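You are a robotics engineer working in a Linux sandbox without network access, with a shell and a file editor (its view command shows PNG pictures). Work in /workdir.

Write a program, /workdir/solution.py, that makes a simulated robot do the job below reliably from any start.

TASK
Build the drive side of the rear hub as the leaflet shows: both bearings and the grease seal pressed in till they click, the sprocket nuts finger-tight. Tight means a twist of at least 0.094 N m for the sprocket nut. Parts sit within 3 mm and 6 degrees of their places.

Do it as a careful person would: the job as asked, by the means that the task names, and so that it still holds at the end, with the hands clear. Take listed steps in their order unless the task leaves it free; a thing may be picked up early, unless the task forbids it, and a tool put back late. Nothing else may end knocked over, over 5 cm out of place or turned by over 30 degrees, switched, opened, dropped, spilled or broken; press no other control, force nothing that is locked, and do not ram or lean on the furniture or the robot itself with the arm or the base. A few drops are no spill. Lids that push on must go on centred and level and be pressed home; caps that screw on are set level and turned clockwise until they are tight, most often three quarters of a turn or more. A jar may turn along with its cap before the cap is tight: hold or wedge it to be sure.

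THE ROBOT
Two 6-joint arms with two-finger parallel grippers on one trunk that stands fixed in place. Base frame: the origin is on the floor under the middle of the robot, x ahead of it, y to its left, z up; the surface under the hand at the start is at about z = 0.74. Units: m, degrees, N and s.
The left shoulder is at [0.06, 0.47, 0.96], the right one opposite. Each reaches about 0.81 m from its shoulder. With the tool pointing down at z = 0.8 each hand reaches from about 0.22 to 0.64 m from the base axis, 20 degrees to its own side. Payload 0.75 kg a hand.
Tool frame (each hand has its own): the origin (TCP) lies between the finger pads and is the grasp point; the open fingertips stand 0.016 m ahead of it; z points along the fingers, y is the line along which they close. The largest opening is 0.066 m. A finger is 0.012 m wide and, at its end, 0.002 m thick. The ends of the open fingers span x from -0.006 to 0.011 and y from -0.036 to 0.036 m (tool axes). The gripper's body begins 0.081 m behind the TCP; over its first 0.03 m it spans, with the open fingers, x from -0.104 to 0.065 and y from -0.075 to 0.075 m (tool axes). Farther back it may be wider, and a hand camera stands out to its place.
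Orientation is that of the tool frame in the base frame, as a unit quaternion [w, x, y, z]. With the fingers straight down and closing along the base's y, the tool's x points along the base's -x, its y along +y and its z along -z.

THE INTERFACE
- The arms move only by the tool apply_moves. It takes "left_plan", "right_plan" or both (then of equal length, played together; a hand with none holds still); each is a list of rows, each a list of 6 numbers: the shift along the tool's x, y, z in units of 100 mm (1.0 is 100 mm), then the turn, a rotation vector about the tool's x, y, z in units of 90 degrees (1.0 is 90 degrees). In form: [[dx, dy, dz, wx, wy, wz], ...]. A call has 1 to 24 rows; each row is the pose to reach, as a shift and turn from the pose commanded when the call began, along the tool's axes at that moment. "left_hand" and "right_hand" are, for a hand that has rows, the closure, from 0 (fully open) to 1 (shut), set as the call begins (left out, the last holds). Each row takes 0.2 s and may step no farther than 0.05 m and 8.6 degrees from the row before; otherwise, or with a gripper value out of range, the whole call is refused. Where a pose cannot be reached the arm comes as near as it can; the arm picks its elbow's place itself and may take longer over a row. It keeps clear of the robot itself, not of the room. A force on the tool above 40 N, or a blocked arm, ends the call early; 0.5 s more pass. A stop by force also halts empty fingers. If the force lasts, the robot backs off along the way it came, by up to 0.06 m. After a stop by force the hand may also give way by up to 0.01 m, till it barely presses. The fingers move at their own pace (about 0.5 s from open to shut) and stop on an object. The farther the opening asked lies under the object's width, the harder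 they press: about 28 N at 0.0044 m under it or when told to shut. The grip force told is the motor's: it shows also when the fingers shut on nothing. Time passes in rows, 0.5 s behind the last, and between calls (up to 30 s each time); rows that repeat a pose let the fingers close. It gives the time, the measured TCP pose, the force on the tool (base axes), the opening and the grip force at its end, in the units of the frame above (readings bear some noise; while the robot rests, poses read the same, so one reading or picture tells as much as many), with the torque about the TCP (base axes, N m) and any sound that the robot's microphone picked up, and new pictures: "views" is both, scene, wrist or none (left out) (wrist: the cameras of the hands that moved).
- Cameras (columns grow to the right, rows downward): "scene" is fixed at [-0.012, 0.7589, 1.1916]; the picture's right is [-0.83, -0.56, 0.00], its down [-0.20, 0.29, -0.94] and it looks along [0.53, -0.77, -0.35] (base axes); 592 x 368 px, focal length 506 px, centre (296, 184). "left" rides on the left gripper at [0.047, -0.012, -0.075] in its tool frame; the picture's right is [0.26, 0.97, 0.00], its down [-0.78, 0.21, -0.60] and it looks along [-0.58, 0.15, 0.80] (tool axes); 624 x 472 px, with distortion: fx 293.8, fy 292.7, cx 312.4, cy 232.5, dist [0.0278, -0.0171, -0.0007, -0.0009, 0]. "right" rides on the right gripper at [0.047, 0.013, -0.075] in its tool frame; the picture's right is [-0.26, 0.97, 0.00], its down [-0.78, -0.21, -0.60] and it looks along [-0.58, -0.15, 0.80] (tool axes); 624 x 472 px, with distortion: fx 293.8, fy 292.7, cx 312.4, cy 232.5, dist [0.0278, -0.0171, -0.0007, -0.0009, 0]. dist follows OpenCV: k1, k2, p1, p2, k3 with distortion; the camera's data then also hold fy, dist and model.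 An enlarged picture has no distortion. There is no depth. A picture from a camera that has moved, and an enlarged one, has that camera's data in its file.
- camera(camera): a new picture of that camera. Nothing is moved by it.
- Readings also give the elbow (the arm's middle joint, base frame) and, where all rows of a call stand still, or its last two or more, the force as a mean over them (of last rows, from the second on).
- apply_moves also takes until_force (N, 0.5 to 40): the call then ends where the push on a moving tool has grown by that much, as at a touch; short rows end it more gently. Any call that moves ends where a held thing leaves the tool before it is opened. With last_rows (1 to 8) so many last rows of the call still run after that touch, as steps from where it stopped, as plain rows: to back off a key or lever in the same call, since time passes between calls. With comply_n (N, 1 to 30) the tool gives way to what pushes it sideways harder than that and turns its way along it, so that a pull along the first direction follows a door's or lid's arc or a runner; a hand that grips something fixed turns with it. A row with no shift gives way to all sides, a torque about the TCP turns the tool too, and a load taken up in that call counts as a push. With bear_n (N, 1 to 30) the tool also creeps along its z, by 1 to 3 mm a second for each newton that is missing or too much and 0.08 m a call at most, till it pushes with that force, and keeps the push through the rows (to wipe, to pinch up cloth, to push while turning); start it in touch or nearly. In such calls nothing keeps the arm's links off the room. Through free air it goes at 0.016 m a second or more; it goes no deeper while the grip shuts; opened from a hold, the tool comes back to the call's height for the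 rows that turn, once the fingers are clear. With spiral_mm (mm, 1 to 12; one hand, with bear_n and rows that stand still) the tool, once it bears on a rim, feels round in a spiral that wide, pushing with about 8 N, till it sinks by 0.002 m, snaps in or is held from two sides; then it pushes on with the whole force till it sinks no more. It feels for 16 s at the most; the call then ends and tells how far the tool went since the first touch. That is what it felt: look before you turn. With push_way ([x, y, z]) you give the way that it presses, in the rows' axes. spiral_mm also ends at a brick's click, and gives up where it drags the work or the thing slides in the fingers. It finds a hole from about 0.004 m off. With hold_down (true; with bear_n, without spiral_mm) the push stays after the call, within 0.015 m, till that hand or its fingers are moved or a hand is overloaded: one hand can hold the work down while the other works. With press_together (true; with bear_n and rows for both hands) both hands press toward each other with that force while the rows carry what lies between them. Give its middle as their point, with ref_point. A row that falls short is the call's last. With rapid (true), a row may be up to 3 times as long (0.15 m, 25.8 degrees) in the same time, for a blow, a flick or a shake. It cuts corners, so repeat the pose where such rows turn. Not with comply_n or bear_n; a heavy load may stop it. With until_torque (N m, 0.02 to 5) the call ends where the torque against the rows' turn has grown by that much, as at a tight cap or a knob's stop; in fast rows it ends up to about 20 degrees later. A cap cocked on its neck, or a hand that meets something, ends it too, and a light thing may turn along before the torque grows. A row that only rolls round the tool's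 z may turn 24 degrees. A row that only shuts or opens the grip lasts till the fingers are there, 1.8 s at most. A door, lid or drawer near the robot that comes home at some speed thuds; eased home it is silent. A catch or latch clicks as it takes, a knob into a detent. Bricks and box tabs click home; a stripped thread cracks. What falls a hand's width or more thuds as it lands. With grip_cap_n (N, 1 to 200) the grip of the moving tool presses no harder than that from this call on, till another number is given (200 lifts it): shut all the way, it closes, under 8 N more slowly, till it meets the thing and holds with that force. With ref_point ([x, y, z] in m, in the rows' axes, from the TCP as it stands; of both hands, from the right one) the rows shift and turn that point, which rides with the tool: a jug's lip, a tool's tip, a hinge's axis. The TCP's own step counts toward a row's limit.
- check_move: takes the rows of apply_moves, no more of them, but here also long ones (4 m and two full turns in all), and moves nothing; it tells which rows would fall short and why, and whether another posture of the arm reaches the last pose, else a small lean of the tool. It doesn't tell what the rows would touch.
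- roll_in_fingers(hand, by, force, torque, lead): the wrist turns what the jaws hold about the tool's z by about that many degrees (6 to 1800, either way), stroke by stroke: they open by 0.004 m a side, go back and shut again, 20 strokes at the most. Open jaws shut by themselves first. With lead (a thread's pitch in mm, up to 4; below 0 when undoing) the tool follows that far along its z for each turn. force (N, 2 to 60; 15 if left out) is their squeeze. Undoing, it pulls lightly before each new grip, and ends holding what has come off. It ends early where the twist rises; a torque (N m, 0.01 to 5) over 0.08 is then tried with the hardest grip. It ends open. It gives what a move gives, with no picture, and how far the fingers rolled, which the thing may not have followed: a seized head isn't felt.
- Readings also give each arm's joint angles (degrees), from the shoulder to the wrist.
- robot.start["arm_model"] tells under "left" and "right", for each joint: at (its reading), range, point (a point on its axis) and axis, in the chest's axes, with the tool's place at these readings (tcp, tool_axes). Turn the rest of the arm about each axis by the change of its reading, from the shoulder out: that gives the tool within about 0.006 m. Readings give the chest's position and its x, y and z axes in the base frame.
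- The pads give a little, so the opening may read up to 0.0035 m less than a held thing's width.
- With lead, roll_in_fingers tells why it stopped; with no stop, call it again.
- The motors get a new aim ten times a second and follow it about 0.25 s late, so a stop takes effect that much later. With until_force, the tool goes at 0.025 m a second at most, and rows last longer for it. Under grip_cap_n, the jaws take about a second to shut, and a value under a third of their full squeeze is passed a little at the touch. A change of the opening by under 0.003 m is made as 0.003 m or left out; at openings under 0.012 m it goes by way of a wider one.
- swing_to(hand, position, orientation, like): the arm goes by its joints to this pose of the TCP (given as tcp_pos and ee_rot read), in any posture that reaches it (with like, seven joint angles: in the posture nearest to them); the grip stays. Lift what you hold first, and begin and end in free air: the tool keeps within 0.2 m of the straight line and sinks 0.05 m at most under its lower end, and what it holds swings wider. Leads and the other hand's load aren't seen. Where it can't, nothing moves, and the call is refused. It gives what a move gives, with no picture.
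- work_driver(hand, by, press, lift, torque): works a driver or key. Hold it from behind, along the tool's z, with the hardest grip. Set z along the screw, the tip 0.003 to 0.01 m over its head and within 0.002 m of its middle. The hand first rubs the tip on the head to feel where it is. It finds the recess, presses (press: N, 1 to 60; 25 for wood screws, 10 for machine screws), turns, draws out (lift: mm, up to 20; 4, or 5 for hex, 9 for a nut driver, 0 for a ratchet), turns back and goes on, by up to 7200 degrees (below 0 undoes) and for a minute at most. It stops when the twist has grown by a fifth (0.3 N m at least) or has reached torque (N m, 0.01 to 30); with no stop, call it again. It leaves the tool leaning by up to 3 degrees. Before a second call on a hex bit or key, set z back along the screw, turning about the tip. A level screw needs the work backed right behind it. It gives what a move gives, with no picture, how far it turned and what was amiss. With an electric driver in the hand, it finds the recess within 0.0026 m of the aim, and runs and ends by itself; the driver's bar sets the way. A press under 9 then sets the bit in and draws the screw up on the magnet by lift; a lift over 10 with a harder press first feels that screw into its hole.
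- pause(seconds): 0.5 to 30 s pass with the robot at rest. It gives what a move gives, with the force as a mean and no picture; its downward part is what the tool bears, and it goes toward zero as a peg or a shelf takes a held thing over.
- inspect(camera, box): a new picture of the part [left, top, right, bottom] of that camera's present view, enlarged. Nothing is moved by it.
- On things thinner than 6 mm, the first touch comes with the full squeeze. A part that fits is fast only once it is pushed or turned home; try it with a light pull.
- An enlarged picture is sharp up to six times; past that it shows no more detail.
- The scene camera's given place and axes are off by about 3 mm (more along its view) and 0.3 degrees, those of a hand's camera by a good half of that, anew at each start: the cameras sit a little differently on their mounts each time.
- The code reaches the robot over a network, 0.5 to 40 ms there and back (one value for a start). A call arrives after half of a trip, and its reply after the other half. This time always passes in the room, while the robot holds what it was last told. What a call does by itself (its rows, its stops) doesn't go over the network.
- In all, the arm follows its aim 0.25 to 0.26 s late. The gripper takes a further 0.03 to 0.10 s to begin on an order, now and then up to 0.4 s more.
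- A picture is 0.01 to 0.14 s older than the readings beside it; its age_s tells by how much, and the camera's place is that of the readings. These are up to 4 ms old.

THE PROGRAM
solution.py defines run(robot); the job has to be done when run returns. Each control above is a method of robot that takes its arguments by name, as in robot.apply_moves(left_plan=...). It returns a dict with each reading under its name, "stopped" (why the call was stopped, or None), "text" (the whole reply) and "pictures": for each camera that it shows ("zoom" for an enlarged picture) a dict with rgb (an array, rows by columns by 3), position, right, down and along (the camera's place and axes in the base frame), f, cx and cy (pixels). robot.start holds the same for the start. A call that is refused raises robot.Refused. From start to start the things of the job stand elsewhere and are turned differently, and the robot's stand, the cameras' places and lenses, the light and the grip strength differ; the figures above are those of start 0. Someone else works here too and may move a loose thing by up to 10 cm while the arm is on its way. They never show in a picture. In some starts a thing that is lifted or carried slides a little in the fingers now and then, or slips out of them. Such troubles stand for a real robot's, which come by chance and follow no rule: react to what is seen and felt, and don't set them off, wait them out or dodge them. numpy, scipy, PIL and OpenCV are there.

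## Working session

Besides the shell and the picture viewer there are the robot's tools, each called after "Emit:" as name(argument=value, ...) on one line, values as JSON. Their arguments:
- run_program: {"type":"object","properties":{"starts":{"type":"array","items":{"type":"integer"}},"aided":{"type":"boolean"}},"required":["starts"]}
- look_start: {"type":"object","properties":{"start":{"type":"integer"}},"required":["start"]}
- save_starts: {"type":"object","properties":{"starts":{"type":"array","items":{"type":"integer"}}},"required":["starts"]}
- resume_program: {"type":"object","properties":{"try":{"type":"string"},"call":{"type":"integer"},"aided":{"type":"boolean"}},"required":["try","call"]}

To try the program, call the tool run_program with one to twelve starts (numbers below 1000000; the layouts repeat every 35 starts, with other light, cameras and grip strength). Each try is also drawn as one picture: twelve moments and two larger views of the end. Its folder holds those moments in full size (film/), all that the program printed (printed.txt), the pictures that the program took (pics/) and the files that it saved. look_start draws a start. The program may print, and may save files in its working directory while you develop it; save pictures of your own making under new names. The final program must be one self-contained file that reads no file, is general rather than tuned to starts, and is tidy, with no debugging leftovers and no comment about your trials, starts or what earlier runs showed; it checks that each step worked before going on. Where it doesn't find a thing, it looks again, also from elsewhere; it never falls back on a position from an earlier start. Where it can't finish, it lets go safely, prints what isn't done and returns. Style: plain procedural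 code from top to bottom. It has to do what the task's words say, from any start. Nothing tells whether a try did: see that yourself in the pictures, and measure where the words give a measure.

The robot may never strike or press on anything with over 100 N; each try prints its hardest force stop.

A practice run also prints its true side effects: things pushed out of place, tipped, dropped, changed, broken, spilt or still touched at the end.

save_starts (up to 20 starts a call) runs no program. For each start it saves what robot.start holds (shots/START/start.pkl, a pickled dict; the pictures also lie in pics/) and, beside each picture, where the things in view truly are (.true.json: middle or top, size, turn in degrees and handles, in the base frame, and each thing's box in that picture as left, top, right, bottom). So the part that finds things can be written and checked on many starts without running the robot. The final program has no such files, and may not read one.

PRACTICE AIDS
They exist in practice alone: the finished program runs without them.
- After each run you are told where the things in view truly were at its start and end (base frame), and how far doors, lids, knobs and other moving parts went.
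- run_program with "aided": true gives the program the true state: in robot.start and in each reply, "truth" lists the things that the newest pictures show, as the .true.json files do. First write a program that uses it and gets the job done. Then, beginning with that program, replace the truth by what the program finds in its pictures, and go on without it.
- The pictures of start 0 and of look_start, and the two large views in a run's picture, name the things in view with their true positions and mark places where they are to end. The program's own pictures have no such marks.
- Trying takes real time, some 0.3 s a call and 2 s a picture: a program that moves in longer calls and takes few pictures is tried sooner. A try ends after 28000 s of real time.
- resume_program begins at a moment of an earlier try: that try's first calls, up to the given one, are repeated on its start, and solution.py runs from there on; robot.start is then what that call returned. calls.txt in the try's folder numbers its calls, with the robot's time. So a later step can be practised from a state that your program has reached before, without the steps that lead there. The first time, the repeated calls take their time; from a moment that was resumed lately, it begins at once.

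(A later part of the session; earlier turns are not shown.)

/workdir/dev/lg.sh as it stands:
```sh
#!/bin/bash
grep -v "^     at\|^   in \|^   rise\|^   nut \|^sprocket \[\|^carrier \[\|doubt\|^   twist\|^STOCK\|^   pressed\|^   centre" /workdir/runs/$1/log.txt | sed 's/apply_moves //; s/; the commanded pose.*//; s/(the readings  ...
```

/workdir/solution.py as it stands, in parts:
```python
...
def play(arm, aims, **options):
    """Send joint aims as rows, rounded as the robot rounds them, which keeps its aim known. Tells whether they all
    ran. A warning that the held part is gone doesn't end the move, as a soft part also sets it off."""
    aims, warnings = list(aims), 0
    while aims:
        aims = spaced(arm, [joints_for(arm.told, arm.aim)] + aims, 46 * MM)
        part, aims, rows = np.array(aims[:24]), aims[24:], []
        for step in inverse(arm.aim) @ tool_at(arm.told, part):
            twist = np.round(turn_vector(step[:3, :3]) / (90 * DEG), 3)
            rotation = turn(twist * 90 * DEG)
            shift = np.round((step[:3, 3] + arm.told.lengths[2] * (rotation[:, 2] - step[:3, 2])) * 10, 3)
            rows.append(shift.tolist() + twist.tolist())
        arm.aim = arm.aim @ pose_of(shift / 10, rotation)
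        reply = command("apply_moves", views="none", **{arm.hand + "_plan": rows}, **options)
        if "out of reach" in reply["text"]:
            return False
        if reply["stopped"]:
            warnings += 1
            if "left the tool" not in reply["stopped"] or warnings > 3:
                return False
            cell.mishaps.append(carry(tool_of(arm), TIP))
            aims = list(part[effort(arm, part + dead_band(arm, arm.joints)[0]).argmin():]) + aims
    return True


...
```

Emit:
run_program(starts=[20,21,22,23,24,25,26,27,28,29,30,31])

```text
start 20: the program ran to its end; ended at 2184 s after 1306 calls; force stops 0; side effects: none; picture: runs/070_start20/film.png
truly, at the start (base frame, m): distance tube middle [0.345, 0.195, 0.772], turned 75.0 degrees; sealing ring middle [0.6, 0.35, 0.765], turned -90.0 degrees; cush rubber middle [0.624, 0.186, 0.759], turned 47.0 degrees; cush rubber middle [0.456, 0.224, 0.759], turned -140.0 degrees; cush rubber middle [0.495, 0.324, 0.759], turned -90.0 degrees; cush rubber middle [0.495, 0.386, 0.759], turned -90.0 degrees; flanged sleeve middle [0.572, 0.294, 0.756], turned -47.0 degrees; sprocket carrier middle [0.575, -0.135, 0.769], turned -90.0 degrees; axle collar middle [0.316, 0.238, 0.752], turned 90.0 degrees; rear sprocket middle [0.423, -0.22, 0.762], turned -90.0 degrees; hub bearing middle [0.633, 0.278, 0.755], turned 32.0 degrees; carrier bearing middle [0.621, -0.279, 0.755], turned -43.0 degrees; grease seal middle [0.363, -0.163, 0.753], turned -161.0 degrees; sprocket nut middle [0.317, 0.352, 0.745], turned 3.0 degrees; sprocket nut middle [0.345, 0.059, 0.754], turned 163.0 degrees; sprocket nut middle [0.407, 0.163, 0.754], turned -160.0 degrees
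truly, at the end (base frame, m): sprocket carrier middle [0.53, 0.051, 0.837], turned -92.0 degrees; axle collar middle [0.53, 0.051, 0.859], turned 19.0 degrees; rear sprocket middle [0.53, 0.052, 0.842], turned -3.0 degrees; grease seal middle [0.53, 0.051, 0.853], turned -54.0 degrees; sprocket nut middle [0.58, 0.049, 0.85], turned 104.0 degrees; sprocket nut middle [0.532, 0.101, 0.85], turned -6.0 degrees; sprocket nut middle [0.48, 0.054, 0.85], turned 106.0 degrees; sprocket nut middle [0.528, 0.002, 0.85], turned 37.0 degrees; bearing driver middle [0.39, 0.35, 0.78], turned -90.0 degrees
real 3526 done 17 | The drive side of the hub is built.

start 21: the program ran to its end; ended at 3502 s after 2070 calls; force stops 0; side effects: none; picture: runs/070_start21/film.png
truly, at the start (base frame, m): distance tube middle [0.307, 0.101, 0.772], turned -39.0 degrees; sealing ring middle [0.55, 0.3, 0.765], turned -90.0 degrees; cush rubber middle [0.406, 0.149, 0.759], turned 54.0 degrees; cush rubber middle [0.445, 0.212, 0.759], turned -90.0 degrees; cush rubber middle [0.28, 0.206, 0.755], turned -178.0 degrees; cush rubber middle [0.422, 0.275, 0.759], turned -131.0 degrees; flanged sleeve middle [0.548, 0.354, 0.756], turned 10.0 degrees; sprocket carrier middle [0.525, -0.185, 0.769], turned -90.0 degrees; axle collar middle [0.622, 0.145, 0.752], turned 89.0 degrees; rear sprocket middle [0.373, -0.27, 0.762], turned -90.0 degrees; hub bearing middle [0.338, 0.03, 0.755], turned 7.0 degrees; carrier bearing middle [0.417, -0.155, 0.755], turned -51.0 degrees; grease seal middle [0.501, -0.293, 0.753], turned 110.0 degrees; sprocket nut middle [0.292, 0.035, 0.754], turned 84.0 degrees; sprocket nut middle [0.523, 0.261, 0.754], turned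 -112.0 degrees; sprocket nut middle [0.281, 0.274, 0.745], turned 128.0 degrees
truly, at the end (base frame, m): sealing ring middle [0.479, 0.0, 0.83], turned 162.0 degrees; cush rubber middle [0.476, -0.045, 0.819], turned -92.0 degrees; cush rubber middle [0.434, 0.003, 0.819], turned 178.0 degrees; cush rubber middle [0.524, -0.002, 0.819], turned -2.0 degrees; cush rubber middle [0.481, 0.045, 0.819], turned 88.0 degrees; flanged sleeve middle [0.479, 0.0, 0.841], turned -150.0 degrees; sprocket carrier middle [0.479, 0.0, 0.837], turned -4.0 degrees; axle collar middle [0.478, 0.0, 0.859], turned -62.0 degrees; rear sprocket middle [0.479, 0.0, 0.842], turned 86.0 degrees; hub bearing middle [0.479, 0.0, 0.828], turned 18.0 degrees; carrier bearing middle [0.479, 0.0, 0.843], turned 52.0 degrees; grease seal middle [0.479, 0.0, 0.853], turned -70.0 degrees; sprocket nut middle [0.429, 0.004, 0.85], turned 107.0 degrees; sprocket nut middle [0.482, 0.05, 0.85], turned -69.0 degrees; sprocket nut middle [0.281, 0.274, 0.745], turned 128.0 degrees; sprocket nut middle [0.475, -0.049, 0.85], turned -62.0 degrees
real 5889 done 15 | Not done: nut, nut

start 22: the program ran to its end; ended at 1530 s after 867 calls; force stops 20, the hardest at 40 N; side effects: none; picture: runs/070_start22/film.png
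truly, at the start (base frame, m): distance tube middle [0.306, 0.222, 0.75], turned -90.0 degrees; sealing ring middle [0.6, 0.45, 0.765], turned -90.0 degrees; cush rubber middle [0.489, 0.289, 0.759], turned 97.0 degrees; cush rubber middle [0.447, 0.372, 0.759], turned -79.0 degrees; cush rubber middle [0.495, 0.424, 0.759], turned -90.0 degrees; cush rubber middle [0.48, 0.498, 0.759], turned 59.0 degrees; flanged sleeve middle [0.577, 0.396, 0.756], turned -170.0 degrees; sprocket carrier middle [0.575, -0.035, 0.769], turned -90.0 degrees; axle collar middle [0.328, 0.374, 0.754], turned 171.0 degrees; rear sprocket middle [0.423, -0.12, 0.762], turned -90.0 degrees; hub bearing middle [0.636, 0.38, 0.755], turned 16.0 degrees; carrier bearing middle [0.628, -0.159, 0.755], turned -90.0 degrees; grease seal middle [0.52, -0.202, 0.753], turned 173.0 degrees; sprocket nut middle [0.354, 0.274, 0.754], turned -65.0 degrees; sprocket nut middle [0.367, 0.053, 0.754], turned -158.0 degrees; sprocket nut middle [0.564, 0.3, 0.754], turned 78.0 degrees
truly, at the end (base frame, m): sealing ring middle [0.53, 0.15, 0.83], turned -164.0 degrees; cush rubber middle [0.485, 0.151, 0.819], turned 179.0 degrees; cush rubber middle [0.53, 0.193, 0.819], turned 91.0 degrees; cush rubber middle [0.574, 0.15, 0.819], turned 0.0 degrees; cush rubber middle [0.53, 0.107, 0.819], turned -90.0 degrees; flanged sleeve middle [0.53, 0.15, 0.841], turned 157.0 degrees; sprocket carrier middle [0.568, 0.088, 0.818], turned -129.0 degrees; axle collar middle [0.328, 0.374, 0.754], turned 171.0 degrees; rear sprocket middle [0.423, -0.12, 0.762], turned -90.0 degrees; hub bearing middle [0.53, 0.15, 0.828], turned -75.0 degrees; carrier bearing middle [0.628, -0.159, 0.755], turned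 -90.0 degrees; grease seal middle [0.52, -0.202, 0.753], turned 173.0 degrees; sprocket nut middle [0.354, 0.274, 0.754], turned -65.0 degrees; sprocket nut middle [0.564, 0.3, 0.754], turned 78.0 degrees; sprocket nut middle [0.331, 0.031, 0.745], turned 176.0 degrees; bearing driver middle [0.39, 0.45, 0.78], turned -90.0 degrees
real 2371 done 8 | Not done: carrier, carrier bearing, seal, collar, sprocket, nut, nut, nut, nut

start 23: the program ran to its end; ended at 2213 s after 1396 calls; force stops 9, the hardest at 40 N; side effects: none; picture: runs/070_start23/film.png
truly, at the start (base frame, m): distance tube middle [0.348, 0.039, 0.772], turned -158.0 degrees; sealing ring middle [0.6, 0.4, 0.765], turned -90.0 degrees; cush rubber middle [0.495, 0.25, 0.759], turned -90.0 degrees; cush rubber middle [0.495, 0.312, 0.759], turned -90.0 degrees; cush rubber middle [0.495, 0.374, 0.759], turned -90.0 degrees; cush rubber middle [0.495, 0.436, 0.759], turned -90.0 degrees; flanged sleeve middle [0.428, 0.335, 0.756], turned 144.0 degrees; sprocket carrier middle [0.575, -0.085, 0.769], turned -90.0 degrees; axle collar middle [0.367, 0.32, 0.759], turned 85.0 degrees; rear sprocket middle [0.423, -0.17, 0.762], turned -90.0 degrees; hub bearing middle [0.616, 0.349, 0.755], turned -60.0 degrees; carrier bearing middle [0.634, -0.195, 0.755], turned 50.0 degrees; grease seal middle [0.35, -0.078, 0.753], turned 35.0 degrees; sprocket nut middle [0.4, 0.006, 0.754], turned 100.0 degrees; sprocket nut middle [0.646, 0.22, 0.754], turned -118.0 degrees; sprocket nut middle [0.572, 0.253, 0.754], turned 55.0 degrees
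truly, at the end (base frame, m): sprocket carrier middle [0.53, 0.101, 0.837], turned 179.0 degrees; axle collar middle [0.53, 0.101, 0.859], turned 157.0 degrees; rear sprocket middle [0.53, 0.101, 0.842], turned -1.0 degrees; grease seal middle [0.53, 0.101, 0.853], turned 113.0 degrees; sprocket nut middle [0.529, 0.051, 0.85], turned 47.0 degrees; sprocket nut middle [0.58, 0.1, 0.85], turned -108.0 degrees; sprocket nut middle [0.48, 0.102, 0.85], turned 128.0 degrees; sprocket nut middle [0.531, 0.151, 0.85], turned 118.0 degrees; bearing driver middle [0.39, 0.4, 0.78], turned -90.0 degrees
real 3592 done 17 | The drive side of the hub is built.

start 24: the program ran to its end; ended at 2435 s after 1455 calls; force stops 0; side effects: none; picture: runs/070_start24/film.png
truly, at the start (base frame, m): distance tube middle [0.342, 0.268, 0.772], turned 144.0 degrees; sealing ring middle [0.6, 0.4, 0.765], turned -90.0 degrees; cush rubber middle [0.656, 0.237, 0.758], turned 118.0 degrees; cush rubber middle [0.455, 0.319, 0.759], turned -101.0 degrees; cush rubber middle [0.395, 0.46, 0.759], turned -101.0 degrees; cush rubber middle [0.521, 0.423, 0.759], turned -89.0 degrees; flanged sleeve middle [0.445, 0.394, 0.756], turned 85.0 degrees; sprocket carrier middle [0.575, -0.085, 0.769], turned -90.0 degrees; axle collar middle [0.563, 0.319, 0.759], turned 59.0 degrees; rear sprocket middle [0.423, -0.17, 0.762], turned -90.0 degrees; hub bearing middle [0.561, 0.238, 0.755], turned -157.0 degrees; carrier bearing middle [0.595, -0.235, 0.755], turned 47.0 degrees; grease seal middle [0.389, -0.062, 0.753], turned 135.0 degrees; sprocket nut middle [0.383, 0.108, 0.754], turned 34.0 degrees; sprocket nut middle [0.342, 0.052, 0.754], turned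 -135.0 degrees; sprocket nut middle [0.431, -0.013, 0.754], turned 5.0 degrees
truly, at the end (base frame, m): sprocket carrier middle [0.529, 0.101, 0.837], turned 178.0 degrees; axle collar middle [0.529, 0.1, 0.859], turned 85.0 degrees; rear sprocket middle [0.529, 0.101, 0.842], turned -2.0 degrees; grease seal middle [0.529, 0.101, 0.853], turned 164.0 degrees; sprocket nut middle [0.479, 0.102, 0.85], turned 38.0 degrees; sprocket nut middle [0.527, 0.051, 0.85], turned -58.0 degrees; sprocket nut middle [0.579, 0.099, 0.85], turned 6.0 degrees; bearing driver middle [0.39, 0.4, 0.78], turned -90.0 degrees
real 3897 done 17 | The drive side of the hub is built.

start 25: the program ran to its end; ended at 1302 s after 525 calls; force stops 0; side effects: none; picture: runs/070_start25/film.png
truly, at the start (base frame, m): distance tube middle [0.66, 0.185, 0.772], turned -90.0 degrees; sealing ring middle [0.65, 0.35, 0.765], turned -90.0 degrees; cush rubber middle [0.419, 0.151, 0.759], turned 15.0 degrees; cush rubber middle [0.589, 0.261, 0.759], turned -88.0 degrees; cush rubber middle [0.491, 0.258, 0.759], turned 105.0 degrees; cush rubber middle [0.71, 0.223, 0.755], turned -16.0 degrees; flanged sleeve middle [0.45, 0.402, 0.756], turned 79.0 degrees; sprocket carrier middle [0.677, -0.122, 0.769], turned 81.0 degrees; axle collar middle [0.44, -0.006, 0.759], turned -110.0 degrees; rear sprocket middle [0.473, -0.22, 0.762], turned -90.0 degrees; hub bearing middle [0.546, 0.196, 0.755], turned 142.0 degrees; carrier bearing middle [0.709, -0.257, 0.752], turned -151.0 degrees; grease seal middle [0.522, -0.274, 0.753], turned -26.0 degrees; sprocket nut middle [0.394, 0.312, 0.754], turned 152.0 degrees; sprocket nut middle [0.476, 0.184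, 0.754], turned 125.0 degrees; sprocket nut middle [0.396, 0.015, 0.754], turned 42.0 degrees
truly, at the end (base frame, m): distance tube middle [0.58, 0.05, 0.798], turned -105.0 degrees; sealing ring middle [0.65, 0.35, 0.765], turned -90.0 degrees; cush rubber middle [0.623, 0.051, 0.819], turned -1.0 degrees; cush rubber middle [0.535, 0.05, 0.819], turned -180.0 degrees; cush rubber middle [0.579, 0.094, 0.819], turned 90.0 degrees; cush rubber middle [0.747, 0.321, 0.75], turned -48.0 degrees; flanged sleeve middle [0.45, 0.402, 0.756], turned 79.0 degrees; sprocket carrier middle [0.677, -0.122, 0.769], turned 81.0 degrees; axle collar middle [0.44, -0.006, 0.759], turned -110.0 degrees; rear sprocket middle [0.473, -0.22, 0.762], turned -90.0 degrees; hub bearing middle [0.58, 0.05, 0.828], turned 72.0 degrees; carrier bearing middle [0.709, -0.257, 0.752], turned -151.0 degrees; grease seal middle [0.522, -0.274, 0.753], turned -26.0 degrees; sprocket nut middle [0.394, 0.312, 0.754], turned 152.0 degrees; sprocket nut middle [0.476, 0.184, 0.754], turned 126.0 degrees; sprocket nut middle [0.396, 0.015, 0.754], turned 42.0 degrees
real 2208 done 5 | Not done: rubber, O-ring, sleeve, carrier, carrier bearing, seal, collar, sprocket, nut, nut, nut, nut

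start 26: the program ran to its end; ended at 2556 s after 1537 calls; force stops 0; side effects: none; picture: runs/070_start26/film.png
truly, at the start (base frame, m): distance tube middle [0.576, 0.121, 0.772], turned 163.0 degrees; sealing ring middle [0.65, 0.25, 0.765], turned -90.0 degrees; cush rubber middle [0.502, 0.081, 0.759], turned 114.0 degrees; cush rubber middle [0.663, 0.131, 0.759], turned 177.0 degrees; cush rubber middle [0.481, 0.175, 0.759], turned -20.0 degrees; cush rubber middle [0.414, 0.016, 0.759], turned -97.0 degrees; flanged sleeve middle [0.392, -0.151, 0.756], turned -42.0 degrees; sprocket carrier middle [0.64, -0.238, 0.769], turned 163.0 degrees; axle collar middle [0.364, 0.186, 0.752], turned 90.0 degrees; rear sprocket middle [0.473, -0.32, 0.762], turned -90.0 degrees; hub bearing middle [0.601, 0.283, 0.755], turned -133.0 degrees; carrier bearing middle [0.708, -0.376, 0.752], turned -130.0 degrees; grease seal middle [0.537, -0.369, 0.753], turned 43.0 degrees; sprocket nut middle [0.614, 0.063, 0.754], turned -172.0 degrees; sprocket nut middle [0.38, 0.087, 0.745], turned -27.0 degrees; sprocket nut middle [0.503, -0.159, 0.754], turned 128.0 degrees
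truly, at the end (base frame, m): distance tube middle [0.582, -0.049, 0.798], turned 104.0 degrees; sealing ring middle [0.582, -0.049, 0.83], turned -71.0 degrees; cush rubber middle [0.537, -0.048, 0.819], turned 179.0 degrees; cush rubber middle [0.627, -0.051, 0.819], turned -1.0 degrees; cush rubber middle [0.583, -0.004, 0.819], turned 89.0 degrees; cush rubber middle [0.58, -0.094, 0.819], turned -91.0 degrees; flanged sleeve middle [0.581, -0.049, 0.841], turned 83.0 degrees; sprocket carrier middle [0.581, -0.049, 0.837], turned 177.0 degrees; axle collar middle [0.582, -0.049, 0.859], turned -124.0 degrees; rear sprocket middle [0.582, -0.049, 0.842], turned -93.0 degrees; hub bearing middle [0.582, -0.049, 0.828], turned -77.0 degrees; grease seal middle [0.581, -0.049, 0.853], turned -44.0 degrees; sprocket nut middle [0.631, -0.052, 0.85], turned -178.0 degrees; sprocket nut middle [0.531, -0.047, 0.85], turned 57.0 degrees; sprocket nut middle [0.579, -0.099, 0.85], turned 141.0 degrees; bearing driver middle [0.441, 0.25, 0.78], turned -90.0 degrees
real 4481 done 17 | The drive side of the hub is built.

start 27: the program ran to its end; ended at 2581 s after 1469 calls; force stops 0; side effects: none; picture: runs/070_start27/film.png
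truly, at the start (base frame, m): distance tube middle [0.362, -0.112, 0.772], turned -26.0 degrees; sealing ring middle [0.55, 0.3, 0.765], turned -90.0 degrees; cush rubber middle [0.292, 0.004, 0.759], turned 86.0 degrees; cush rubber middle [0.445, 0.212, 0.759], turned -90.0 degrees; cush rubber middle [0.445, 0.274, 0.759], turned -90.0 degrees; cush rubber middle [0.445, 0.336, 0.759], turned -90.0 degrees; flanged sleeve middle [0.515, 0.164, 0.756], turned 168.0 degrees; sprocket carrier middle [0.525, -0.185, 0.769], turned -90.0 degrees; axle collar middle [0.269, 0.283, 0.752], turned -91.0 degrees; rear sprocket middle [0.373, -0.27, 0.762], turned -90.0 degrees; hub bearing middle [0.594, 0.301, 0.755], turned 100.0 degrees; carrier bearing middle [0.544, -0.315, 0.755], turned -164.0 degrees; grease seal middle [0.286, -0.186, 0.751], turned -117.0 degrees; sprocket nut middle [0.609, 0.147, 0.745], turned -148.0 degrees; sprocket nut middle [0.556, 0.196, 0.754], turned 60.0 degrees; sprocket nut middle [0.315, 0.151, 0.754], turned -131.0 degrees
truly, at the end (base frame, m): distance tube middle [0.48, 0.001, 0.798], turned 18.0 degrees; sealing ring middle [0.479, 0.001, 0.83], turned 118.0 degrees; cush rubber middle [0.478, -0.044, 0.819], turned -91.0 degrees; cush rubber middle [0.435, 0.003, 0.819], turned 179.0 degrees; cush rubber middle [0.525, -0.001, 0.819], turned -1.0 degrees; cush rubber middle [0.481, 0.046, 0.819], turned 89.0 degrees; flanged sleeve middle [0.48, 0.001, 0.841], turned 108.0 degrees; sprocket carrier middle [0.48, 0.001, 0.837], turned -2.0 degrees; axle collar middle [0.48, 0.001, 0.859], turned -25.0 degrees; rear sprocket middle [0.48, 0.002, 0.842], turned 88.0 degrees; hub bearing middle [0.48, 0.001, 0.828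], turned 21.0 degrees; grease seal middle [0.48, 0.001, 0.853], turned 94.0 degrees; sprocket nut middle [0.53, 0.0, 0.85], turned 158.0 degrees; sprocket nut middle [0.43, 0.003, 0.85], turned 20.0 degrees; sprocket nut middle [0.482, 0.051, 0.85], turned 95.0 degrees; sprocket nut middle [0.478, -0.049, 0.85], turned -156.0 degrees
real 4250 done 17 | The drive side of the hub is built.

start 28: the program ran to its end; ended at 2164 s after 1315 calls; force stops 0; side effects: none; picture: runs/070_start28/film.png
truly, at the start (base frame, m): distance tube middle [0.615, 0.351, 0.772], turned -70.0 degrees; sealing ring middle [0.6, 0.45, 0.765], turned -90.0 degrees; cush rubber middle [0.386, 0.037, 0.759], turned 14.0 degrees; cush rubber middle [0.555, 0.356, 0.759], turned 157.0 degrees; cush rubber middle [0.458, 0.424, 0.759], turned 4.0 degrees; cush rubber middle [0.381, 0.386, 0.759], turned 100.0 degrees; flanged sleeve middle [0.35, 0.338, 0.756], turned 82.0 degrees; sprocket carrier middle [0.575, -0.035, 0.769], turned -90.0 degrees; axle collar middle [0.417, 0.309, 0.759], turned 139.0 degrees; rear sprocket middle [0.423, -0.12, 0.762], turned -90.0 degrees; hub bearing middle [0.658, 0.281, 0.752], turned 28.0 degrees; carrier bearing middle [0.659, -0.143, 0.752], turned -110.0 degrees; grease seal middle [0.499, -0.19, 0.753], turned 82.0 degrees; sprocket nut middle [0.325, 0.152, 0.747], turned -85.0 degrees; sprocket nut middle [0.41, 0.171, 0.754], turned 122.0 degrees; sprocket nut middle [0.46, 0.035, 0.754], turned -13.0 degrees
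truly, at the end (base frame, m): sprocket carrier middle [0.53, 0.15, 0.837], turned -93.0 degrees; axle collar middle [0.53, 0.15, 0.859], turned 61.0 degrees; rear sprocket middle [0.53, 0.151, 0.842], turned -3.0 degrees; grease seal middle [0.53, 0.15, 0.853], turned -8.0 degrees; sprocket nut middle [0.58, 0.148, 0.85], turned -65.0 degrees; sprocket nut middle [0.528, 0.101, 0.85], turned -78.0 degrees; bearing driver middle [0.39, 0.45, 0.78], turned -90.0 degrees; rear hub middle [0.53, 0.15, 0.813], turned -90.0 degrees
real 3540 done 17 | The drive side of the hub is built.

start 29: the program ran to its end; ended at 2089 s after 1246 calls; force stops 0; side effects: none; picture: runs/070_start29/film.png
truly, at the start (base frame, m): distance tube middle [0.511, 0.246, 0.772], turned -168.0 degrees; sealing ring middle [0.55, 0.4, 0.765], turned -90.0 degrees; cush rubber middle [0.445, 0.25, 0.759], turned -90.0 degrees; cush rubber middle [0.423, 0.32, 0.759], turned 81.0 degrees; cush rubber middle [0.322, 0.246, 0.759], turned -102.0 degrees; cush rubber middle [0.445, 0.436, 0.759], turned -90.0 degrees; flanged sleeve middle [0.307, 0.347, 0.756], turned -136.0 degrees; sprocket carrier middle [0.525, -0.085, 0.769], turned -90.0 degrees; axle collar middle [0.331, 0.122, 0.759], turned -118.0 degrees; rear sprocket middle [0.373, -0.17, 0.762], turned -90.0 degrees; hub bearing middle [0.596, 0.234, 0.755], turned -16.0 degrees; carrier bearing middle [0.546, -0.234, 0.755], turned -17.0 degrees; grease seal middle [0.48, -0.188, 0.753], turned 126.0 degrees; sprocket nut middle [0.425, 0.379, 0.754], turned 31.0 degrees; sprocket nut middle [0.348, 0.346, 0.754], turned 161.0 degrees; sprocket nut middle [0.533, 0.284, 0.754], turned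 20.0 degrees
truly, at the end (base frame, m): sprocket carrier middle [0.48, 0.101, 0.837], turned -92.0 degrees; axle collar middle [0.48, 0.101, 0.859], turned -121.0 degrees; rear sprocket middle [0.48, 0.101, 0.842], turned -2.0 degrees; grease seal middle [0.48, 0.101, 0.853], turned 99.0 degrees; sprocket nut middle [0.478, 0.051, 0.85], turned -5.0 degrees; sprocket nut middle [0.53, 0.099, 0.85], turned 65.0 degrees; bearing driver middle [0.34, 0.4, 0.78], turned -90.0 degrees
real 3442 done 17 | The drive side of the hub is built.

start 30: the program ran to its end; ended at 2063 s after 1277 calls; force stops 0; side effects: none; picture: runs/070_start30/film.png
truly, at the start (base frame, m): distance tube middle [0.376, 0.299, 0.772], turned 70.0 degrees; sealing ring middle [0.55, 0.4, 0.765], turned -90.0 degrees; cush rubber middle [0.422, 0.232, 0.759], turned -124.0 degrees; cush rubber middle [0.432, 0.369, 0.759], turned -95.0 degrees; cush rubber middle [0.561, 0.254, 0.759], turned -89.0 degrees; cush rubber middle [0.542, 0.327, 0.759], turned -118.0 degrees; flanged sleeve middle [0.32, 0.243, 0.756], turned -124.0 degrees; sprocket carrier middle [0.56, -0.128, 0.769], turned 85.0 degrees; axle collar middle [0.296, 0.152, 0.759], turned 99.0 degrees; rear sprocket middle [0.373, -0.17, 0.762], turned -90.0 degrees; hub bearing middle [0.555, 0.454, 0.755], turned 27.0 degrees; carrier bearing middle [0.551, -0.25, 0.755], turned -103.0 degrees; grease seal middle [0.278, -0.152, 0.749], turned 146.0 degrees; sprocket nut middle [0.304, 0.281, 0.754], turned 79.0 degrees; sprocket nut middle [0.496, 0.256, 0.754], turned 151.0 degrees; sprocket nut middle [0.364, -0.027, 0.754], turned -120.0 degrees
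truly, at the end (base frame, m): sprocket carrier middle [0.48, 0.101, 0.837], turned 87.0 degrees; axle collar middle [0.48, 0.1, 0.859], turned -175.0 degrees; rear sprocket middle [0.48, 0.101, 0.842], turned -3.0 degrees; grease seal middle [0.48, 0.101, 0.853], turned 22.0 degrees; sprocket nut middle [0.477, 0.051, 0.85], turned 174.0 degrees; sprocket nut middle [0.53, 0.099, 0.85], turned -36.0 degrees; bearing driver middle [0.34, 0.4, 0.78], turned -90.0 degrees
real 3441 done 17 | The drive side of the hub is built.

start 31: the program ran to its end; ended at 2578 s after 1555 calls; force stops 1, the hardest at 42 N; side effects: none; picture: runs/070_start31/film.png
truly, at the start (base frame, m): distance tube middle [0.458, -0.021, 0.772], turned -151.0 degrees; sealing ring middle [0.65, 0.25, 0.765], turned -90.0 degrees; cush rubber middle [0.505, 0.097, 0.759], turned -74.0 degrees; cush rubber middle [0.545, 0.162, 0.759], turned -90.0 degrees; cush rubber middle [0.648, 0.14, 0.759], turned 39.0 degrees; cush rubber middle [0.52, 0.241, 0.759], turned 110.0 degrees; flanged sleeve middle [0.382, -0.075, 0.752], turned 173.0 degrees; sprocket carrier middle [0.623, -0.254, 0.769], turned -177.0 degrees; axle collar middle [0.378, 0.282, 0.754], turned -66.0 degrees; rear sprocket middle [0.473, -0.32, 0.762], turned -90.0 degrees; hub bearing middle [0.437, 0.193, 0.755], turned -160.0 degrees; carrier bearing middle [0.66, -0.365, 0.755], turned -90.0 degrees; grease seal middle [0.377, -0.317, 0.749], turned -113.0 degrees; sprocket nut middle [0.458, -0.074, 0.754], turned -176.0 degrees; sprocket nut middle [0.445, 0.025, 0.754], turned 127.0 degrees; sprocket nut middle [0.374, 0.067, 0.745], turned 23.0 degrees
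truly, at the end (base frame, m): distance tube middle [0.579, -0.049, 0.798], turned -92.0 degrees; sealing ring middle [0.579, -0.049, 0.83], turned 166.0 degrees; cush rubber middle [0.534, -0.05, 0.819], turned -179.0 degrees; cush rubber middle [0.579, -0.094, 0.819], turned -90.0 degrees; cush rubber middle [0.624, -0.049, 0.819], turned -1.0 degrees; cush rubber middle [0.578, -0.004, 0.819], turned 91.0 degrees; flanged sleeve middle [0.579, -0.049, 0.841], turned 55.0 degrees; sprocket carrier middle [0.579, -0.049, 0.837], turned -91.0 degrees; axle collar middle [0.579, -0.049, 0.859], turned -4.0 degrees; rear sprocket middle [0.578, -0.049, 0.842], turned 179.0 degrees; hub bearing middle [0.579, -0.049, 0.828], turned 45.0 degrees; grease seal middle [0.579, -0.049, 0.853], turned 124.0 degrees; sprocket nut middle [0.578, -0.099, 0.85], turned -120.0 degrees; sprocket nut middle [0.529, -0.049, 0.85], turned 72.0 degrees; sprocket nut middle [0.629, -0.05, 0.85], turned 37.0 degrees; sprocket nut middle [0.579, 0.001, 0.85], turned 160.0 degrees
real 4077 done 17 | The drive side of the hub is built.
```

```bash
cd /workdir; cp -r src src_070; cp solution.py dev/sol_070.py; sed -n '/DONE sprocket/,$p' runs/070_start21/log.txt | sed 's/apply_moves //; s/; the commanded pose.*//; s/  */ /g; s/\. / /g; s/\.\]/]/g; s/\[ /[/g' | cut -c1-150 | head -150
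```

```text
DONE sprocket sim 1041 real 1897 call 715 f191
== nut left [43 262 0] t 0 -> [-0 50 105] t 0 cost 0.2 0.2 tilt 18 18 w 13.0 rise 0
 in [-0.5 -0.6 -1.9] [-1.2 0.1 -3.8] 5.6
 rise 0.4 -1.5
 seen nut 0.94 216 [0.3 -0.2 0.7 0.1 0.1 -1 ]
== screw left [-1 50] 344 60 tilt 15 bank 0 toe 3.0
 nut 0.97 [-0.3 0.3 8.1] 45 1.5
 nut 0.97 [-0.2 0.5 6.9] 44 1.7
 nut 0.98 [0.8 0.6 5.8] 44 0.8
 nut 0.98 [-0 0.4 4.5] 44 0.8
 nut 0.98 [-1 0.7 2.9] 44 1.9
 nut 0.97 [0.2 0.1 2.1] 44 1.7
 nut 0.95 [1.8 0.8 0.5] 45 -0.3
 twist 0.39 0.28 18 12.2
 nut 0.94 [2 0.2 0.6] 30 -2.6
 nut 0.95 [0.4 0.1 0.6] 22 -3.1
 twist 0.36 0.28 18 13.2
 nut 0.99 [0.3 0.2 0.5] 22 -3.5
 centre
 nut 0.97 [-1.6 0.4 0.6] 22 -1.6
 centre
 nut 0.99 [-1.3 0.4 0.6] 23 -0.1
DONE nut sim 1312 real 2303 call 878 f199
== nut left [-189 34 0] t 0 -> [-50 1 105] t 0 cost 0.2 0.2 tilt 18 18 w 13.0 rise 0
 in [0.2 -1 -0.1] [0.1 0.7 -4.3] 5.6
 rise -0.2 -1.5
 seen nut 0.95 221 [0.2 -0.2 1 0.2 0.1 -0.1]
== screw left [-50 1] 340 60 tilt 18 bank 0 toe 3.0
 nut 0.99 [-0.5 0.5 8.1] 44 -1.9
 nut 0.98 [-0.1 -0.4 6.5] 40 -1.4
 nut 0.96 [1 -0.8 5.4] 40 -0.5
 nut 0.96 [1.2 0.4 4.1] 41 -1.0
 nut 0.96 [0.1 0.2 2.9] 40 -1.3
 nut 0.95 [1 -0.5 1.5] 41 -0.7
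 nut 0.92 [1.1 -0.5 0.4] 41 -0.2
 twist 0.21 0.2 18 12.2
 nut 0.89 [0.9 1.2 0.3] 25 -1.6
 nut 0.98 [1 0.7 0.3] 18 -2.4
 twist 0.3 0.28 18 13.2
 nut 0.96 [0.3 0.3 0.5] 17 -2.7
 centre
 nut 0.93 [1 -0.8 0.2] 17 -1.8
 centre
 nut 0.97 [0.5 -0.6 0.3] 17 -1.2
DONE nut sim 1567 real 2684 call 1031 f213
== nut right [-172 -73 0] t 0 -> [-1 -50 105] t 0 cost 0.2 0.2 tilt 18 18 w 13.0 rise 0
 in [1.5 1.4 1.3] [-0.2 -0 -4.1] 5.5
 rise -0.1 -1.5
 seen nut 0.95 217 [0.1 0.2 0.4 -0.1 0.3 0.5]
== screw right [-2 -50] 76 60 tilt 15 bank 0 toe 3.0
 nut 0.95 [-0.5 -0.3 8.2] 13 -3.3
 nut 0.98 [0.4 -0.3 7.2] 17 -2.8
 nut 0.96 [0.9 0 5.8] 17 -1.8
 nut 0.96 [0.2 0.8 4.4] 16 -1.5
 nut 0.96 [0.7 0.9 3.1] 16 -0.8
 nut 0.93 [-0 1 1.9] 17 -0.9
 nut 0.92 [0 1 0.8] 17 -0.8
 twist -0.04 0.2 18 12.2
 nut 0.91 [-0.3 1.2 0.6] 3 -1.2
 nut 0.97 [-1.8 0.9 0.7] 55 -3.3
 twist -0.0 0.21 18 13.2
 nut 0.94 [0.7 0.7 1.3] 54 -2.5
 nut 0.98 [0.2 0.8 0.4] 53 -2.4
 twist -0.02 0.3 18 13.2
 nut 0.98 [-0.2 0.7 0.7] 52 -2.7
 nut 0.95 [-0.4 0.9 0.6] 51 -3.2
 twist 0.02 0.23 18 13.2
 nut 0.97 [0.1 0.9 0.5] 51 -3.1
 nut 0.95 [0 0.8 0.6] 50 -3.1
 twist -0.02 0.24 18 13.2
 nut 0.96 [0.1 0.7 0.7] 50 -3.0
 nut 0.95 [-0.1 1 0.5] 49 -3.2
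 twist 0.0 0.3 18 13.2
 nut 0.98 [0.6 0 0.6] 49 -2.4
 nut 0.96 [0.1 0.6 0.7] 48 -2.4
 twist 0.0 0.3 18 13.2
 nut 0.93 [-0.2 0.9 0.9] 47 -2.6
 nut 0.94 [-0.5 1.1 0.6] 46 -3.2
 twist -0.0 0.28 18 13.2
 nut 0.96 [0.4 1 0.7] 46 -2.8
== screw right [-2 -49] 116 60 tilt 30 bank 0 toe 3.0
 nut 0.88 [-0 0 1.4] 46 -3.4
 !! 1295 stopped in row 11 (right hand): the held thing left the tool
 nut 0.86 [2.1 0.6 1.2] 47 -0.9
 twist 0.0 0.36 18 13.2
 nut 0.84 [-1.2 1.1 3.2] 45 -2.4
 !! 1308 stopped in row 8 (right hand): the held thing left the tool
 !! 1311 stopped in row 11 (right hand): the held thing left the tool
 !! 1320 stopped in row 11 (right hand): the held thing left the tool
 nut 0.88 [0.9 1.1 1.6] 46 -1.3
 !! 1325 stopped in row 9 (right hand): the held thing left the tool
 !! 1331 stopped in row 12 (right hand): the held thing left the tool
 !! 1337 stopped in row 11 (right hand): the held thing left the tool
 nut 0.88 [-0.8 1 1.7] 44 -2.3
 !! 1353 stopped in row 11 (right hand): the held thing left the tool
 !! 1358 stopped in row 12 (right hand): the held thing left the tool
 nut 0.89 [0.3 0.9 1.6] 44 -2.0
 !! 1371 stopped in row 12 (right hand): the held thing left the tool
 !! 1376 stopped in row 12 (right hand): the held thing left the tool
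 nut 0.87 [-1 0.7 1.2] 43 -3.2
 !! 1385 stopped in row 11 (right hand): the held thing left the tool
 nut 0.87 [1.4 0.6 1.3] 42 -1.5
 !! 1401 stopped in row 11 (right hand): the held thing left the tool
 !! 1410 stopped in row 11 (right hand): the held thing left the tool
 nut 0.85 [-0.8 0.8 1.3] 42 -2.5
== screw right [-2 -49] 32 60 tilt 33 bank 0 toe 3.0
 nut 0.84 [-0 -0.1 1.2] 41 -3.4
 nut 0.92 [-0.3 -0.8 0.5] 40 -3.6
 twist 0.04 0.35 18 13.2
 nut 0.92 [-0 -0.3 1.1] 40 -3.6
 !! 1459 stopped in row 7 (right hand): the held thing left the tool
 nut 0.87 [-0.7 -0.3 0.4] 39 -4.4
 twist 0.03 0.4 18 13.2
 nut 0.89 [0.7 -0.3 1.3] 39 -3.6
 !! 1480 stopped in row 10 (right hand): the held thing left the tool
 nut 0.88 [-0.6 -0.2 0.8] 38 -4.3
 twist 0.07 0.4 18 13.2
 nut 0.88 [1 -0.5 1.1] 38 -3.1
 !! 1502 stopped in row 7 (right hand): the held thing left the tool
 !! 1505 stopped in row 10 (right hand): the held thing left the tool
 !! 1508 stopped in row 9 (right hand): the held thing left the tool
 nut 0.86 [-1.4 -0.4 1 ] 37 -4.6
 twist 0.08 0.42 18 13.2
 nut 0.88 [0.8 -0.4 1.2] 37 -3.6
 !! 1520 stopped in row 9 (right hand): the held thing left the tool
 !! 1525 stopped in row 10 (right hand): the held thing left the tool
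 nut 0.87 [-0.4 -0.5 0.5] 36 -4.0
 twist 0.04 0.37 18 13.2
 nut 0.94 [0.1 -0.7 1 ] 36 -3.8
 !! 1541 stopped in row 8 (right hand): the held thing left the tool
 nut 0.89 [-0.9 -0.4 0.5] 36 -4.8
 twist 0.08 0.36 18 13.2
 nut 0.91 [0.5 -0.4 1.1] 35 -4.2
 !! 1561 stopped in row 8 (right hand): the held thing left the tool
 !! 1566 stopped in row 7 (right hand): the held thing left the tool
 !! 1571 stopped in row 10 (right hand): the held thing left the tool
 !! 1574 stopped in row 8 (right hand): the held thing left the tool
 nut 0.86 [-0.5 -0.6 0 ] 35 -4.7
 twist 0.04 0.4 18 12.8
 nut 0.95 [0 0.1 1.1] 34 -4.7
 !! 1591 stopped in row 9 (right hand): the held thing left the tool
 !! 1594 stopped in row 9 (right hand): the held thing left the tool
 !! 1597 stopped in row 8 (right hand): the held thing left the tool
 nut 0.94 [-0.3 -0.5 0.6] 34 -4.9
 twist 0.01 0.42 18 13.2
 nut 0.93 [0.6 -0.3 1.7] 34 -4.2
 !! 1613 stopped in row 8 (right hand): the held thing left the tool
 !! 1616 stopped in row 7 (right hand): the held thing left the tool
 !! 1621 stopped in row 10 (right hand): the held thing left the tool
 !! 1626 stopped in row 10 (right hand): the held thing left the tool
```

```bash
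cd /workdir; sed -n '/DONE sleeve/,$p' runs/070_start22/log.txt | sed 's/apply_moves //; s/; the commanded pose.*//; s/(the readings are from after the stop)//; s/the force on the tool passed its limit at/FORCE/; s/  */ /g; s/\. / /g; s/\.\]/]/g; s/\[ /[/g' | cut -c1-230 | head -70
```

```text
DONE sleeve sim 601 real 1373 call 367 f61
== carrier right [45 -185 0] t 0 -> [24 -176 0] t 0 cost 3.1 1.9 tilt 42 42 w 53.8 rise 0
 refound ['carrier [27, -175, 20] t0 0.92'] sim 653 real 1416 call 398 f64
== carrier left [27 -175 0] t 0 -> [0 0 69] t 0 cost 9.3 1.8 tilt 54 54 w 53.8 rise 0
 !! 410 stopped in row 7 (left hand): FORCE 40 N 
 at ['follow', 'travel', 'set_down', 'move_part', 'fit_part', 'fit_part'] left [0.5468, -0.0081, 0.787] [51.4, 59.1, 0.0, 60.1, -58.3, 29.2, -105.3] [1.6, -3.2, -1.1] 0.0533
 !! 412 stopped in row 13 (left hand): FORCE 40 N 
 at ['follow', 'slide', 'travel', 'set_down', 'move_part', 'fit_part'] left [0.5461, -0.0073, 0.7871] [51.4, 58.9, 0.0, 60.2, -57.8, 29.4, -106.2] [1.6, -1.7, -0.9] 0.0533
 !! 414 stopped in row 7 (left hand): FORCE 40 N 
 at ['follow', 'travel', 'set_down', 'move_part', 'fit_part', 'fit_part'] left [0.5465, -0.005, 0.7899] [51.4, 58.8, 0.0, 59.2, -54.5, 31.3, -111.4] [1.5, -2.5, -0.7] 0.0533
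 !! 416 stopped in row 14 (left hand): FORCE 40 N 
 at ['follow', 'slide', 'travel', 'set_down', 'move_part', 'fit_part'] left [0.5454, -0.0035, 0.7895] [51.4, 58.6, 0.0, 59.5, -53.7, 31.5, -112.7] [1.0, -1.4, -2.1] 0.0533
 SET DOWN FAILED 53.3
 !! 418 stopped in row 7 (left hand): FORCE 40 N 
 at ['follow', 'travel', 'put_on_tray', 'put_away', 'fit_part', 'fit_part'] left [0.5457, -0.0007, 0.7924] [51.4, 58.5, 0.0, 58.4, -50.8, 33.7, -117.7] [0.9, -2.7, -1.5] 0.0533
 !! 420 stopped in row 13 (left hand): FORCE 40 N 
 at ['follow', 'slide', 'travel', 'put_on_tray', 'put_away', 'fit_part'] left [0.5448, 0.0018, 0.7918] [51.4, 58.4, 0.0, 58.5, -50.2, 34.5, -119.3] [0.7, -2.3, -1.9] 0.0533
 !! 422 stopped in row 7 (left hand): FORCE 40 N 
 at ['follow', 'travel', 'put_on_tray', 'put_away', 'fit_part', 'fit_part'] left [0.5466, 0.0039, 0.7985] [51.4, 58.3, 0.0, 56.8, -47.9, 37.1, -124.0] [0.5, -1.4, -1.9] 0.0533
 !! 424 stopped in row 9 (left hand): FORCE 40 N 
 at ['follow', 'slide', 'travel', 'put_on_tray', 'put_away', 'fit_part'] left [0.5457, 0.0071, 0.7968] [51.4, 58.2, 0.0, 57.2, -48.0, 37.8, -125.4] [2.7, -4.4, -1.7] 0.0533
 refound ['carrier [27, -151, 20] t0 0.97'] sim 708 real 1477 call 438 f67
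== carrier left [27 -151 0] t 0 -> [0 0 69] t 0 cost 10.7 0.9 tilt 45 45 w 53.8 rise 0
 !! 450 stopped in row 8 (left hand): FORCE 40 N 
 at ['follow', 'travel', 'set_down', 'move_part', 'fit_part', 'fit_part'] left [0.5444, 0.0153, 0.7916] [50.7, 59.1, 0.0, 54.1, -40.0, 42.3, -119.0] [3.0, -3.9, -1.4] 0.0533
 !! 452 stopped in row 6 (left hand): FORCE 40 N 
 at ['follow', 'slide', 'travel', 'set_down', 'move_part', 'fit_part'] left [0.5416, 0.0192, 0.7909] [50.7, 58.8, 0.0, 54.3, -39.0, 43.8, -120.9] [2.6, -2.8, -1.8] 0.0533
 !! 454 stopped in row 10 (left hand): FORCE 40 N 
 at ['follow', 'travel', 'set_down', 'move_part', 'fit_part', 'fit_part'] left [0.5531, 0.0146, 0.8559] [50.7, 58.5, 0.0, 41.8, -33.8, 56.9, -131.5] [4.1, -4.7, -1.9] 0.0533
 SET DOWN FAILED 53.3
 !! 457 stopped in row 19 (left hand): FORCE 40 N 
 at ['follow', 'travel', 'put_on_tray', 'put_away', 'fit_part', 'fit_part'] left [0.5503, 0.0457, 0.8854] [49.3, 58.0, 0.0, 35.1, -30.1, 71.0, -135.1] [-1.0, 0.9, -2.1] 0.0533
 !! 460 stopped in row 13 (left hand): FORCE 40 N 
 at ['follow', 'travel', 'put_on_tray', 'put_away', 'fit_part', 'fit_part'] left [0.5493, 0.0652, 0.9251] [48.4, 56.5, 0.0, 30.0, -29.5, 79.9, -134.7] [5.4, -6.2, -1.5] 0.0533
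 refound ['carrier [33, -78, 61] t63 0.74'] sim 764 real 1532 call 476 f70
== carrier right [26 -62 51] t 63 -> [24 -176 0] t 0 cost 23.1 4.2 tilt 62 45 w 53.8 rise 0
 !! 490 stopped in row 23 (right hand): FORCE 40 N 
 at ['follow', 'travel', 'put_on_tray', 'move_part', 'fit_part', 'fit_part'] right [0.5615, 0.0486, 0.8213] [40.6, 60.9, 0.0, 53.7, 63.9, 22.0, 10.6] [3.7, 2.3, -1.7] 0.0536
 !! 492 stopped in row 16 (right hand): FORCE 40 N 
 at ['follow', 'slide', 'travel', 'put_on_tray', 'move_part', 'fit_part'] right [0.5594, 0.048, 0.8214] [40.6, 60.7, 0.0, 53.6, 61.0, 22.9, 15.6] [3.2, 2.9, -1.5] 0.0536
 !! 494 stopped in row 12 (right hand): FORCE 40 N 
 at ['follow', 'travel', 'put_on_tray', 'move_part', 'fit_part', 'fit_part'] right [0.5618, 0.0566, 0.8531] [40.1, 60.7, 0.0, 47.1, 53.1, 29.8, 26.3] [3.9, 2.9, -0.9] 0.0536
 !! 496 stopped in row 10 (right hand): FORCE 40 N 
 at ['follow', 'slide', 'travel', 'put_on_tray', 'move_part', 'fit_part'] right [0.561, 0.0542, 0.8518] [40.0, 60.6, 0.0, 47.0, 51.1, 30.8, 30.4] [-3.0, -1.2, -1.7] 0.0536
 !! 499 stopped in row 9 (right hand): FORCE 40 N 
 at ['follow', 'slide', 'put_on_tray', 'move_part', 'fit_part', 'fit_part'] right [0.5591, 0.054, 0.851] [40.0, 60.5, 0.0, 46.9, 50.4, 31.5, 33.0] [-0.1, 0.7, -1.1] 0.0536
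 !! 501 stopped in row 6 (right hand): FORCE 40 N 
 at ['follow', 'settle', 'put_on_tray', 'move_part', 'fit_part', 'fit_part'] right [0.5601, 0.0534, 0.8519] [39.9, 60.5, 0.0, 46.9, 50.5, 31.5, 32.8] [-3.3, -2.1, -2.0] 0.0536
 !! 503 stopped in row 5 (right hand): FORCE 40 N 
 at ['follow', 'slide', 'put_on_tray', 'move_part', 'fit_part', 'fit_part'] right [0.5603, 0.0548, 0.8536] [39.9, 60.5, 0.0, 47.0, 51.8, 31.2, 32.1] [-4.0, -2.3, -1.0] 0.0536
 refound ['carrier [-1, 2, 105] t8 0.62'] sim 836 real 1608 call 519 f88
== carrier left [-0 -1 85] t 8 -> [0 0 69] t 0 cost 0.2 0.2 tilt 17 9 w 53.8 rise 0
 PICK FAILED 65.9 False
 refound ['carrier [-1, 2, 106] t8 0.63'] sim 857 real 1629 call 530 f92
== carrier left [-1 -1 86] t 8 -> [0 0 69] t 0 cost 0.3 0.2 tilt 11 15 w 53.8 rise 0
 PICK FAILED 65.9 False
 refound ['carrier [-3, -1, 106] t9 0.60'] sim 870 real 1645 call 537 f96
== carrier left [0 -0 86] t 9 -> [0 0 69] t 0 cost 0.3 0.2 tilt 12 15 w 53.8 rise 0
 PICK FAILED 65.9 False
 refound ['carrier [5, 3, 103] t9 0.62'] sim 922 real 1712 call 564 f100
== carrier left [8 5 83] t 9 -> [0 0 69] t 0 cost 0.3 0.2 tilt 20 12 w 53.8 rise 0
 PICK FAILED 62.3 False
 refound ['carrier [-2, -1, 108] t8 0.64'] sim 952 real 1743 call 583 f104
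== carrier left [0 -2 88] t 8 -> [0 0 69] t 0 cost 0.2 0.2 tilt 16 9 w 53.8 rise 0
 PICK FAILED 65.9 False
 refound ['carrier [38, -63, 85] t67 0.71'] sim 1006 real 1821 call 610 f108
== carrier right [29 -47 78] t 67 -> [24 -176 0] t 0 cost 123.6 5.4 tilt 54 51 w 53.8 rise 0
 PICK FAILED 65.7 False
 refound ['carrier [-2, 1, 108] t11 0.64'] sim 1076 real 1908 call 643 f112
== carrier left [2 -1 89] t 11 -> [0 0 69] t 0 cost 0.3 0.2 tilt 19 9 w 53.8 rise 0
```

```bash
cd /workdir; grep -h "twist" runs/070_start2[03-9]/log.txt runs/070_start3*/log.txt | awk '{print $2,$3}' | tr '\n' ';'; echo; sed -n '1120,1135p' runs/070_start21/calls.txt | cut -c1-250; tail -30 runs/070_start21/log.txt | cut -c1-150 | grep -v '!!'
```

```text
0.2 0.23;0.02 0.11;0.43 0.16;-0.04 0.09;0.34 0.19;0.03 0.05;0.4 0.18;0.3 0.35;0.04 0.18;0.27 0.17;0.11 0.11;0.28 0.31;0.01 0.03;0.35 0.22;0.18 0.12;0.27 0.21;0.44 0.37;0.0 0.0;0.42 0.23;0.31 0.22;0.36 0.3;0.08 0.0;0.03 0.08;0.39 0.48;0.04 0.03;0.31 0.19;-0.07 0.0;0.37 0.24;0.35 0.09;0.4 0.17;0.42 0.3;0.02 0.04;0.25 0.16;0.23 0.34;0.1 0.03;0.36 0.21;0.04 0.09;0.25 0.25;0.05 0.02;0.34 0.22;0.04 0.1;0.31 0.28;0.24 0.41;0.22 0.13;0.37 0.29;0.0 0.04;0.29 0.22;0.0 0.05;0.24 0.2;0.02 0.22;0.29 0.33;-0.0 0.0;0.27 0.22;0.02 0.17;0.26 0.31;0.31 0.24;-0.02 -0.03;0.26 0.21;0.02 0.03;0.3 0.26;0.1 0.13;0.23 0.24;0.18 0.2;0.29 0.31;0.1 0.14;0.04 0.26;0.18 0.16;0.22 0.07;0.3 0.2;
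1120 1725.6 s inspect
1121 1727.2 s apply_moves
1122 1729.5 s apply_moves
1123 1732.0 s apply_moves
1124 1734.3 s apply_moves
1125 1737.1 s apply_moves
1126 1739.4 s apply_moves
1127 1741.9 s apply_moves
1128 1744.4 s apply_moves
1129 1746.7 s apply_moves
1130 1749.0 s apply_moves
1131 1751.3 s apply_moves
1132 1753.7 s apply_moves
1133 1755.2 s apply_moves
1134 1755.2 s inspect
1135 1756.8 s apply_moves
   nut 0.92 [-0.2 -0.8  1. ] 29 -7.3
   twist 0.01 0.43 18 12.8
   nut 0.9 [ 0.2 -1.   1.5] 29 -7.0
== screw right [ -6. -50.] 60 60 tilt 33 bank 0 toe 3.0
   nut 0.97 [-0.4 -0.1  0.3] 29 -4.8
   nut 0.92 [-0.  -0.1 -0.4] 29 -4.8
   twist 0.04 0.37 18 13.4
   nut 0.93 [-0.1  0.1  0.1] 29 -4.9
   nut 0.89 [-0.3  0.4 -0.1] 29 -5.3
   twist 0.04 0.41 18 13.2
   nut 0.89 [ 0.   0.2 -0.2] 28 -5.3
   nut 0.91 [ 0.3 -0.3 -0.3] 28 -4.9
   twist 0.01 0.41 18 13.4
   nut 0.93 [-0.3  0.4 -0.2] 28 -5.3
   nut 0.92 [-0.   0.8 -0.2] 29 -5.4
   twist 0.04 0.33 18 13.2
   nut 0.88 [0.3 0.2 0.1] 28 -5.1
   nut 0.93 [ 0.4 -0.   0.1] 28 -4.6
   twist 0.02 0.38 18 13.2
   nut 0.9 [-0.5  0.1  0. ] 28 -5.2
   nut 0.92 [0.5 0.1 0.2] 28 -4.6
   twist 0.05 0.34 18 13.2
   nut 0.91 [-0.5  0.5 -0.1] 28 -5.2
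   nut 0.86 [-0.2  0.9 -0.3] 28 -5.6
   twist 0.02 0.43 18 13.2
   nut 0.94 [ 0.1  0.3 -0.5] 28 -5.5
FAILED nut sim 3498 real 5887 call 2068 f224
Not done: nut, nut
```

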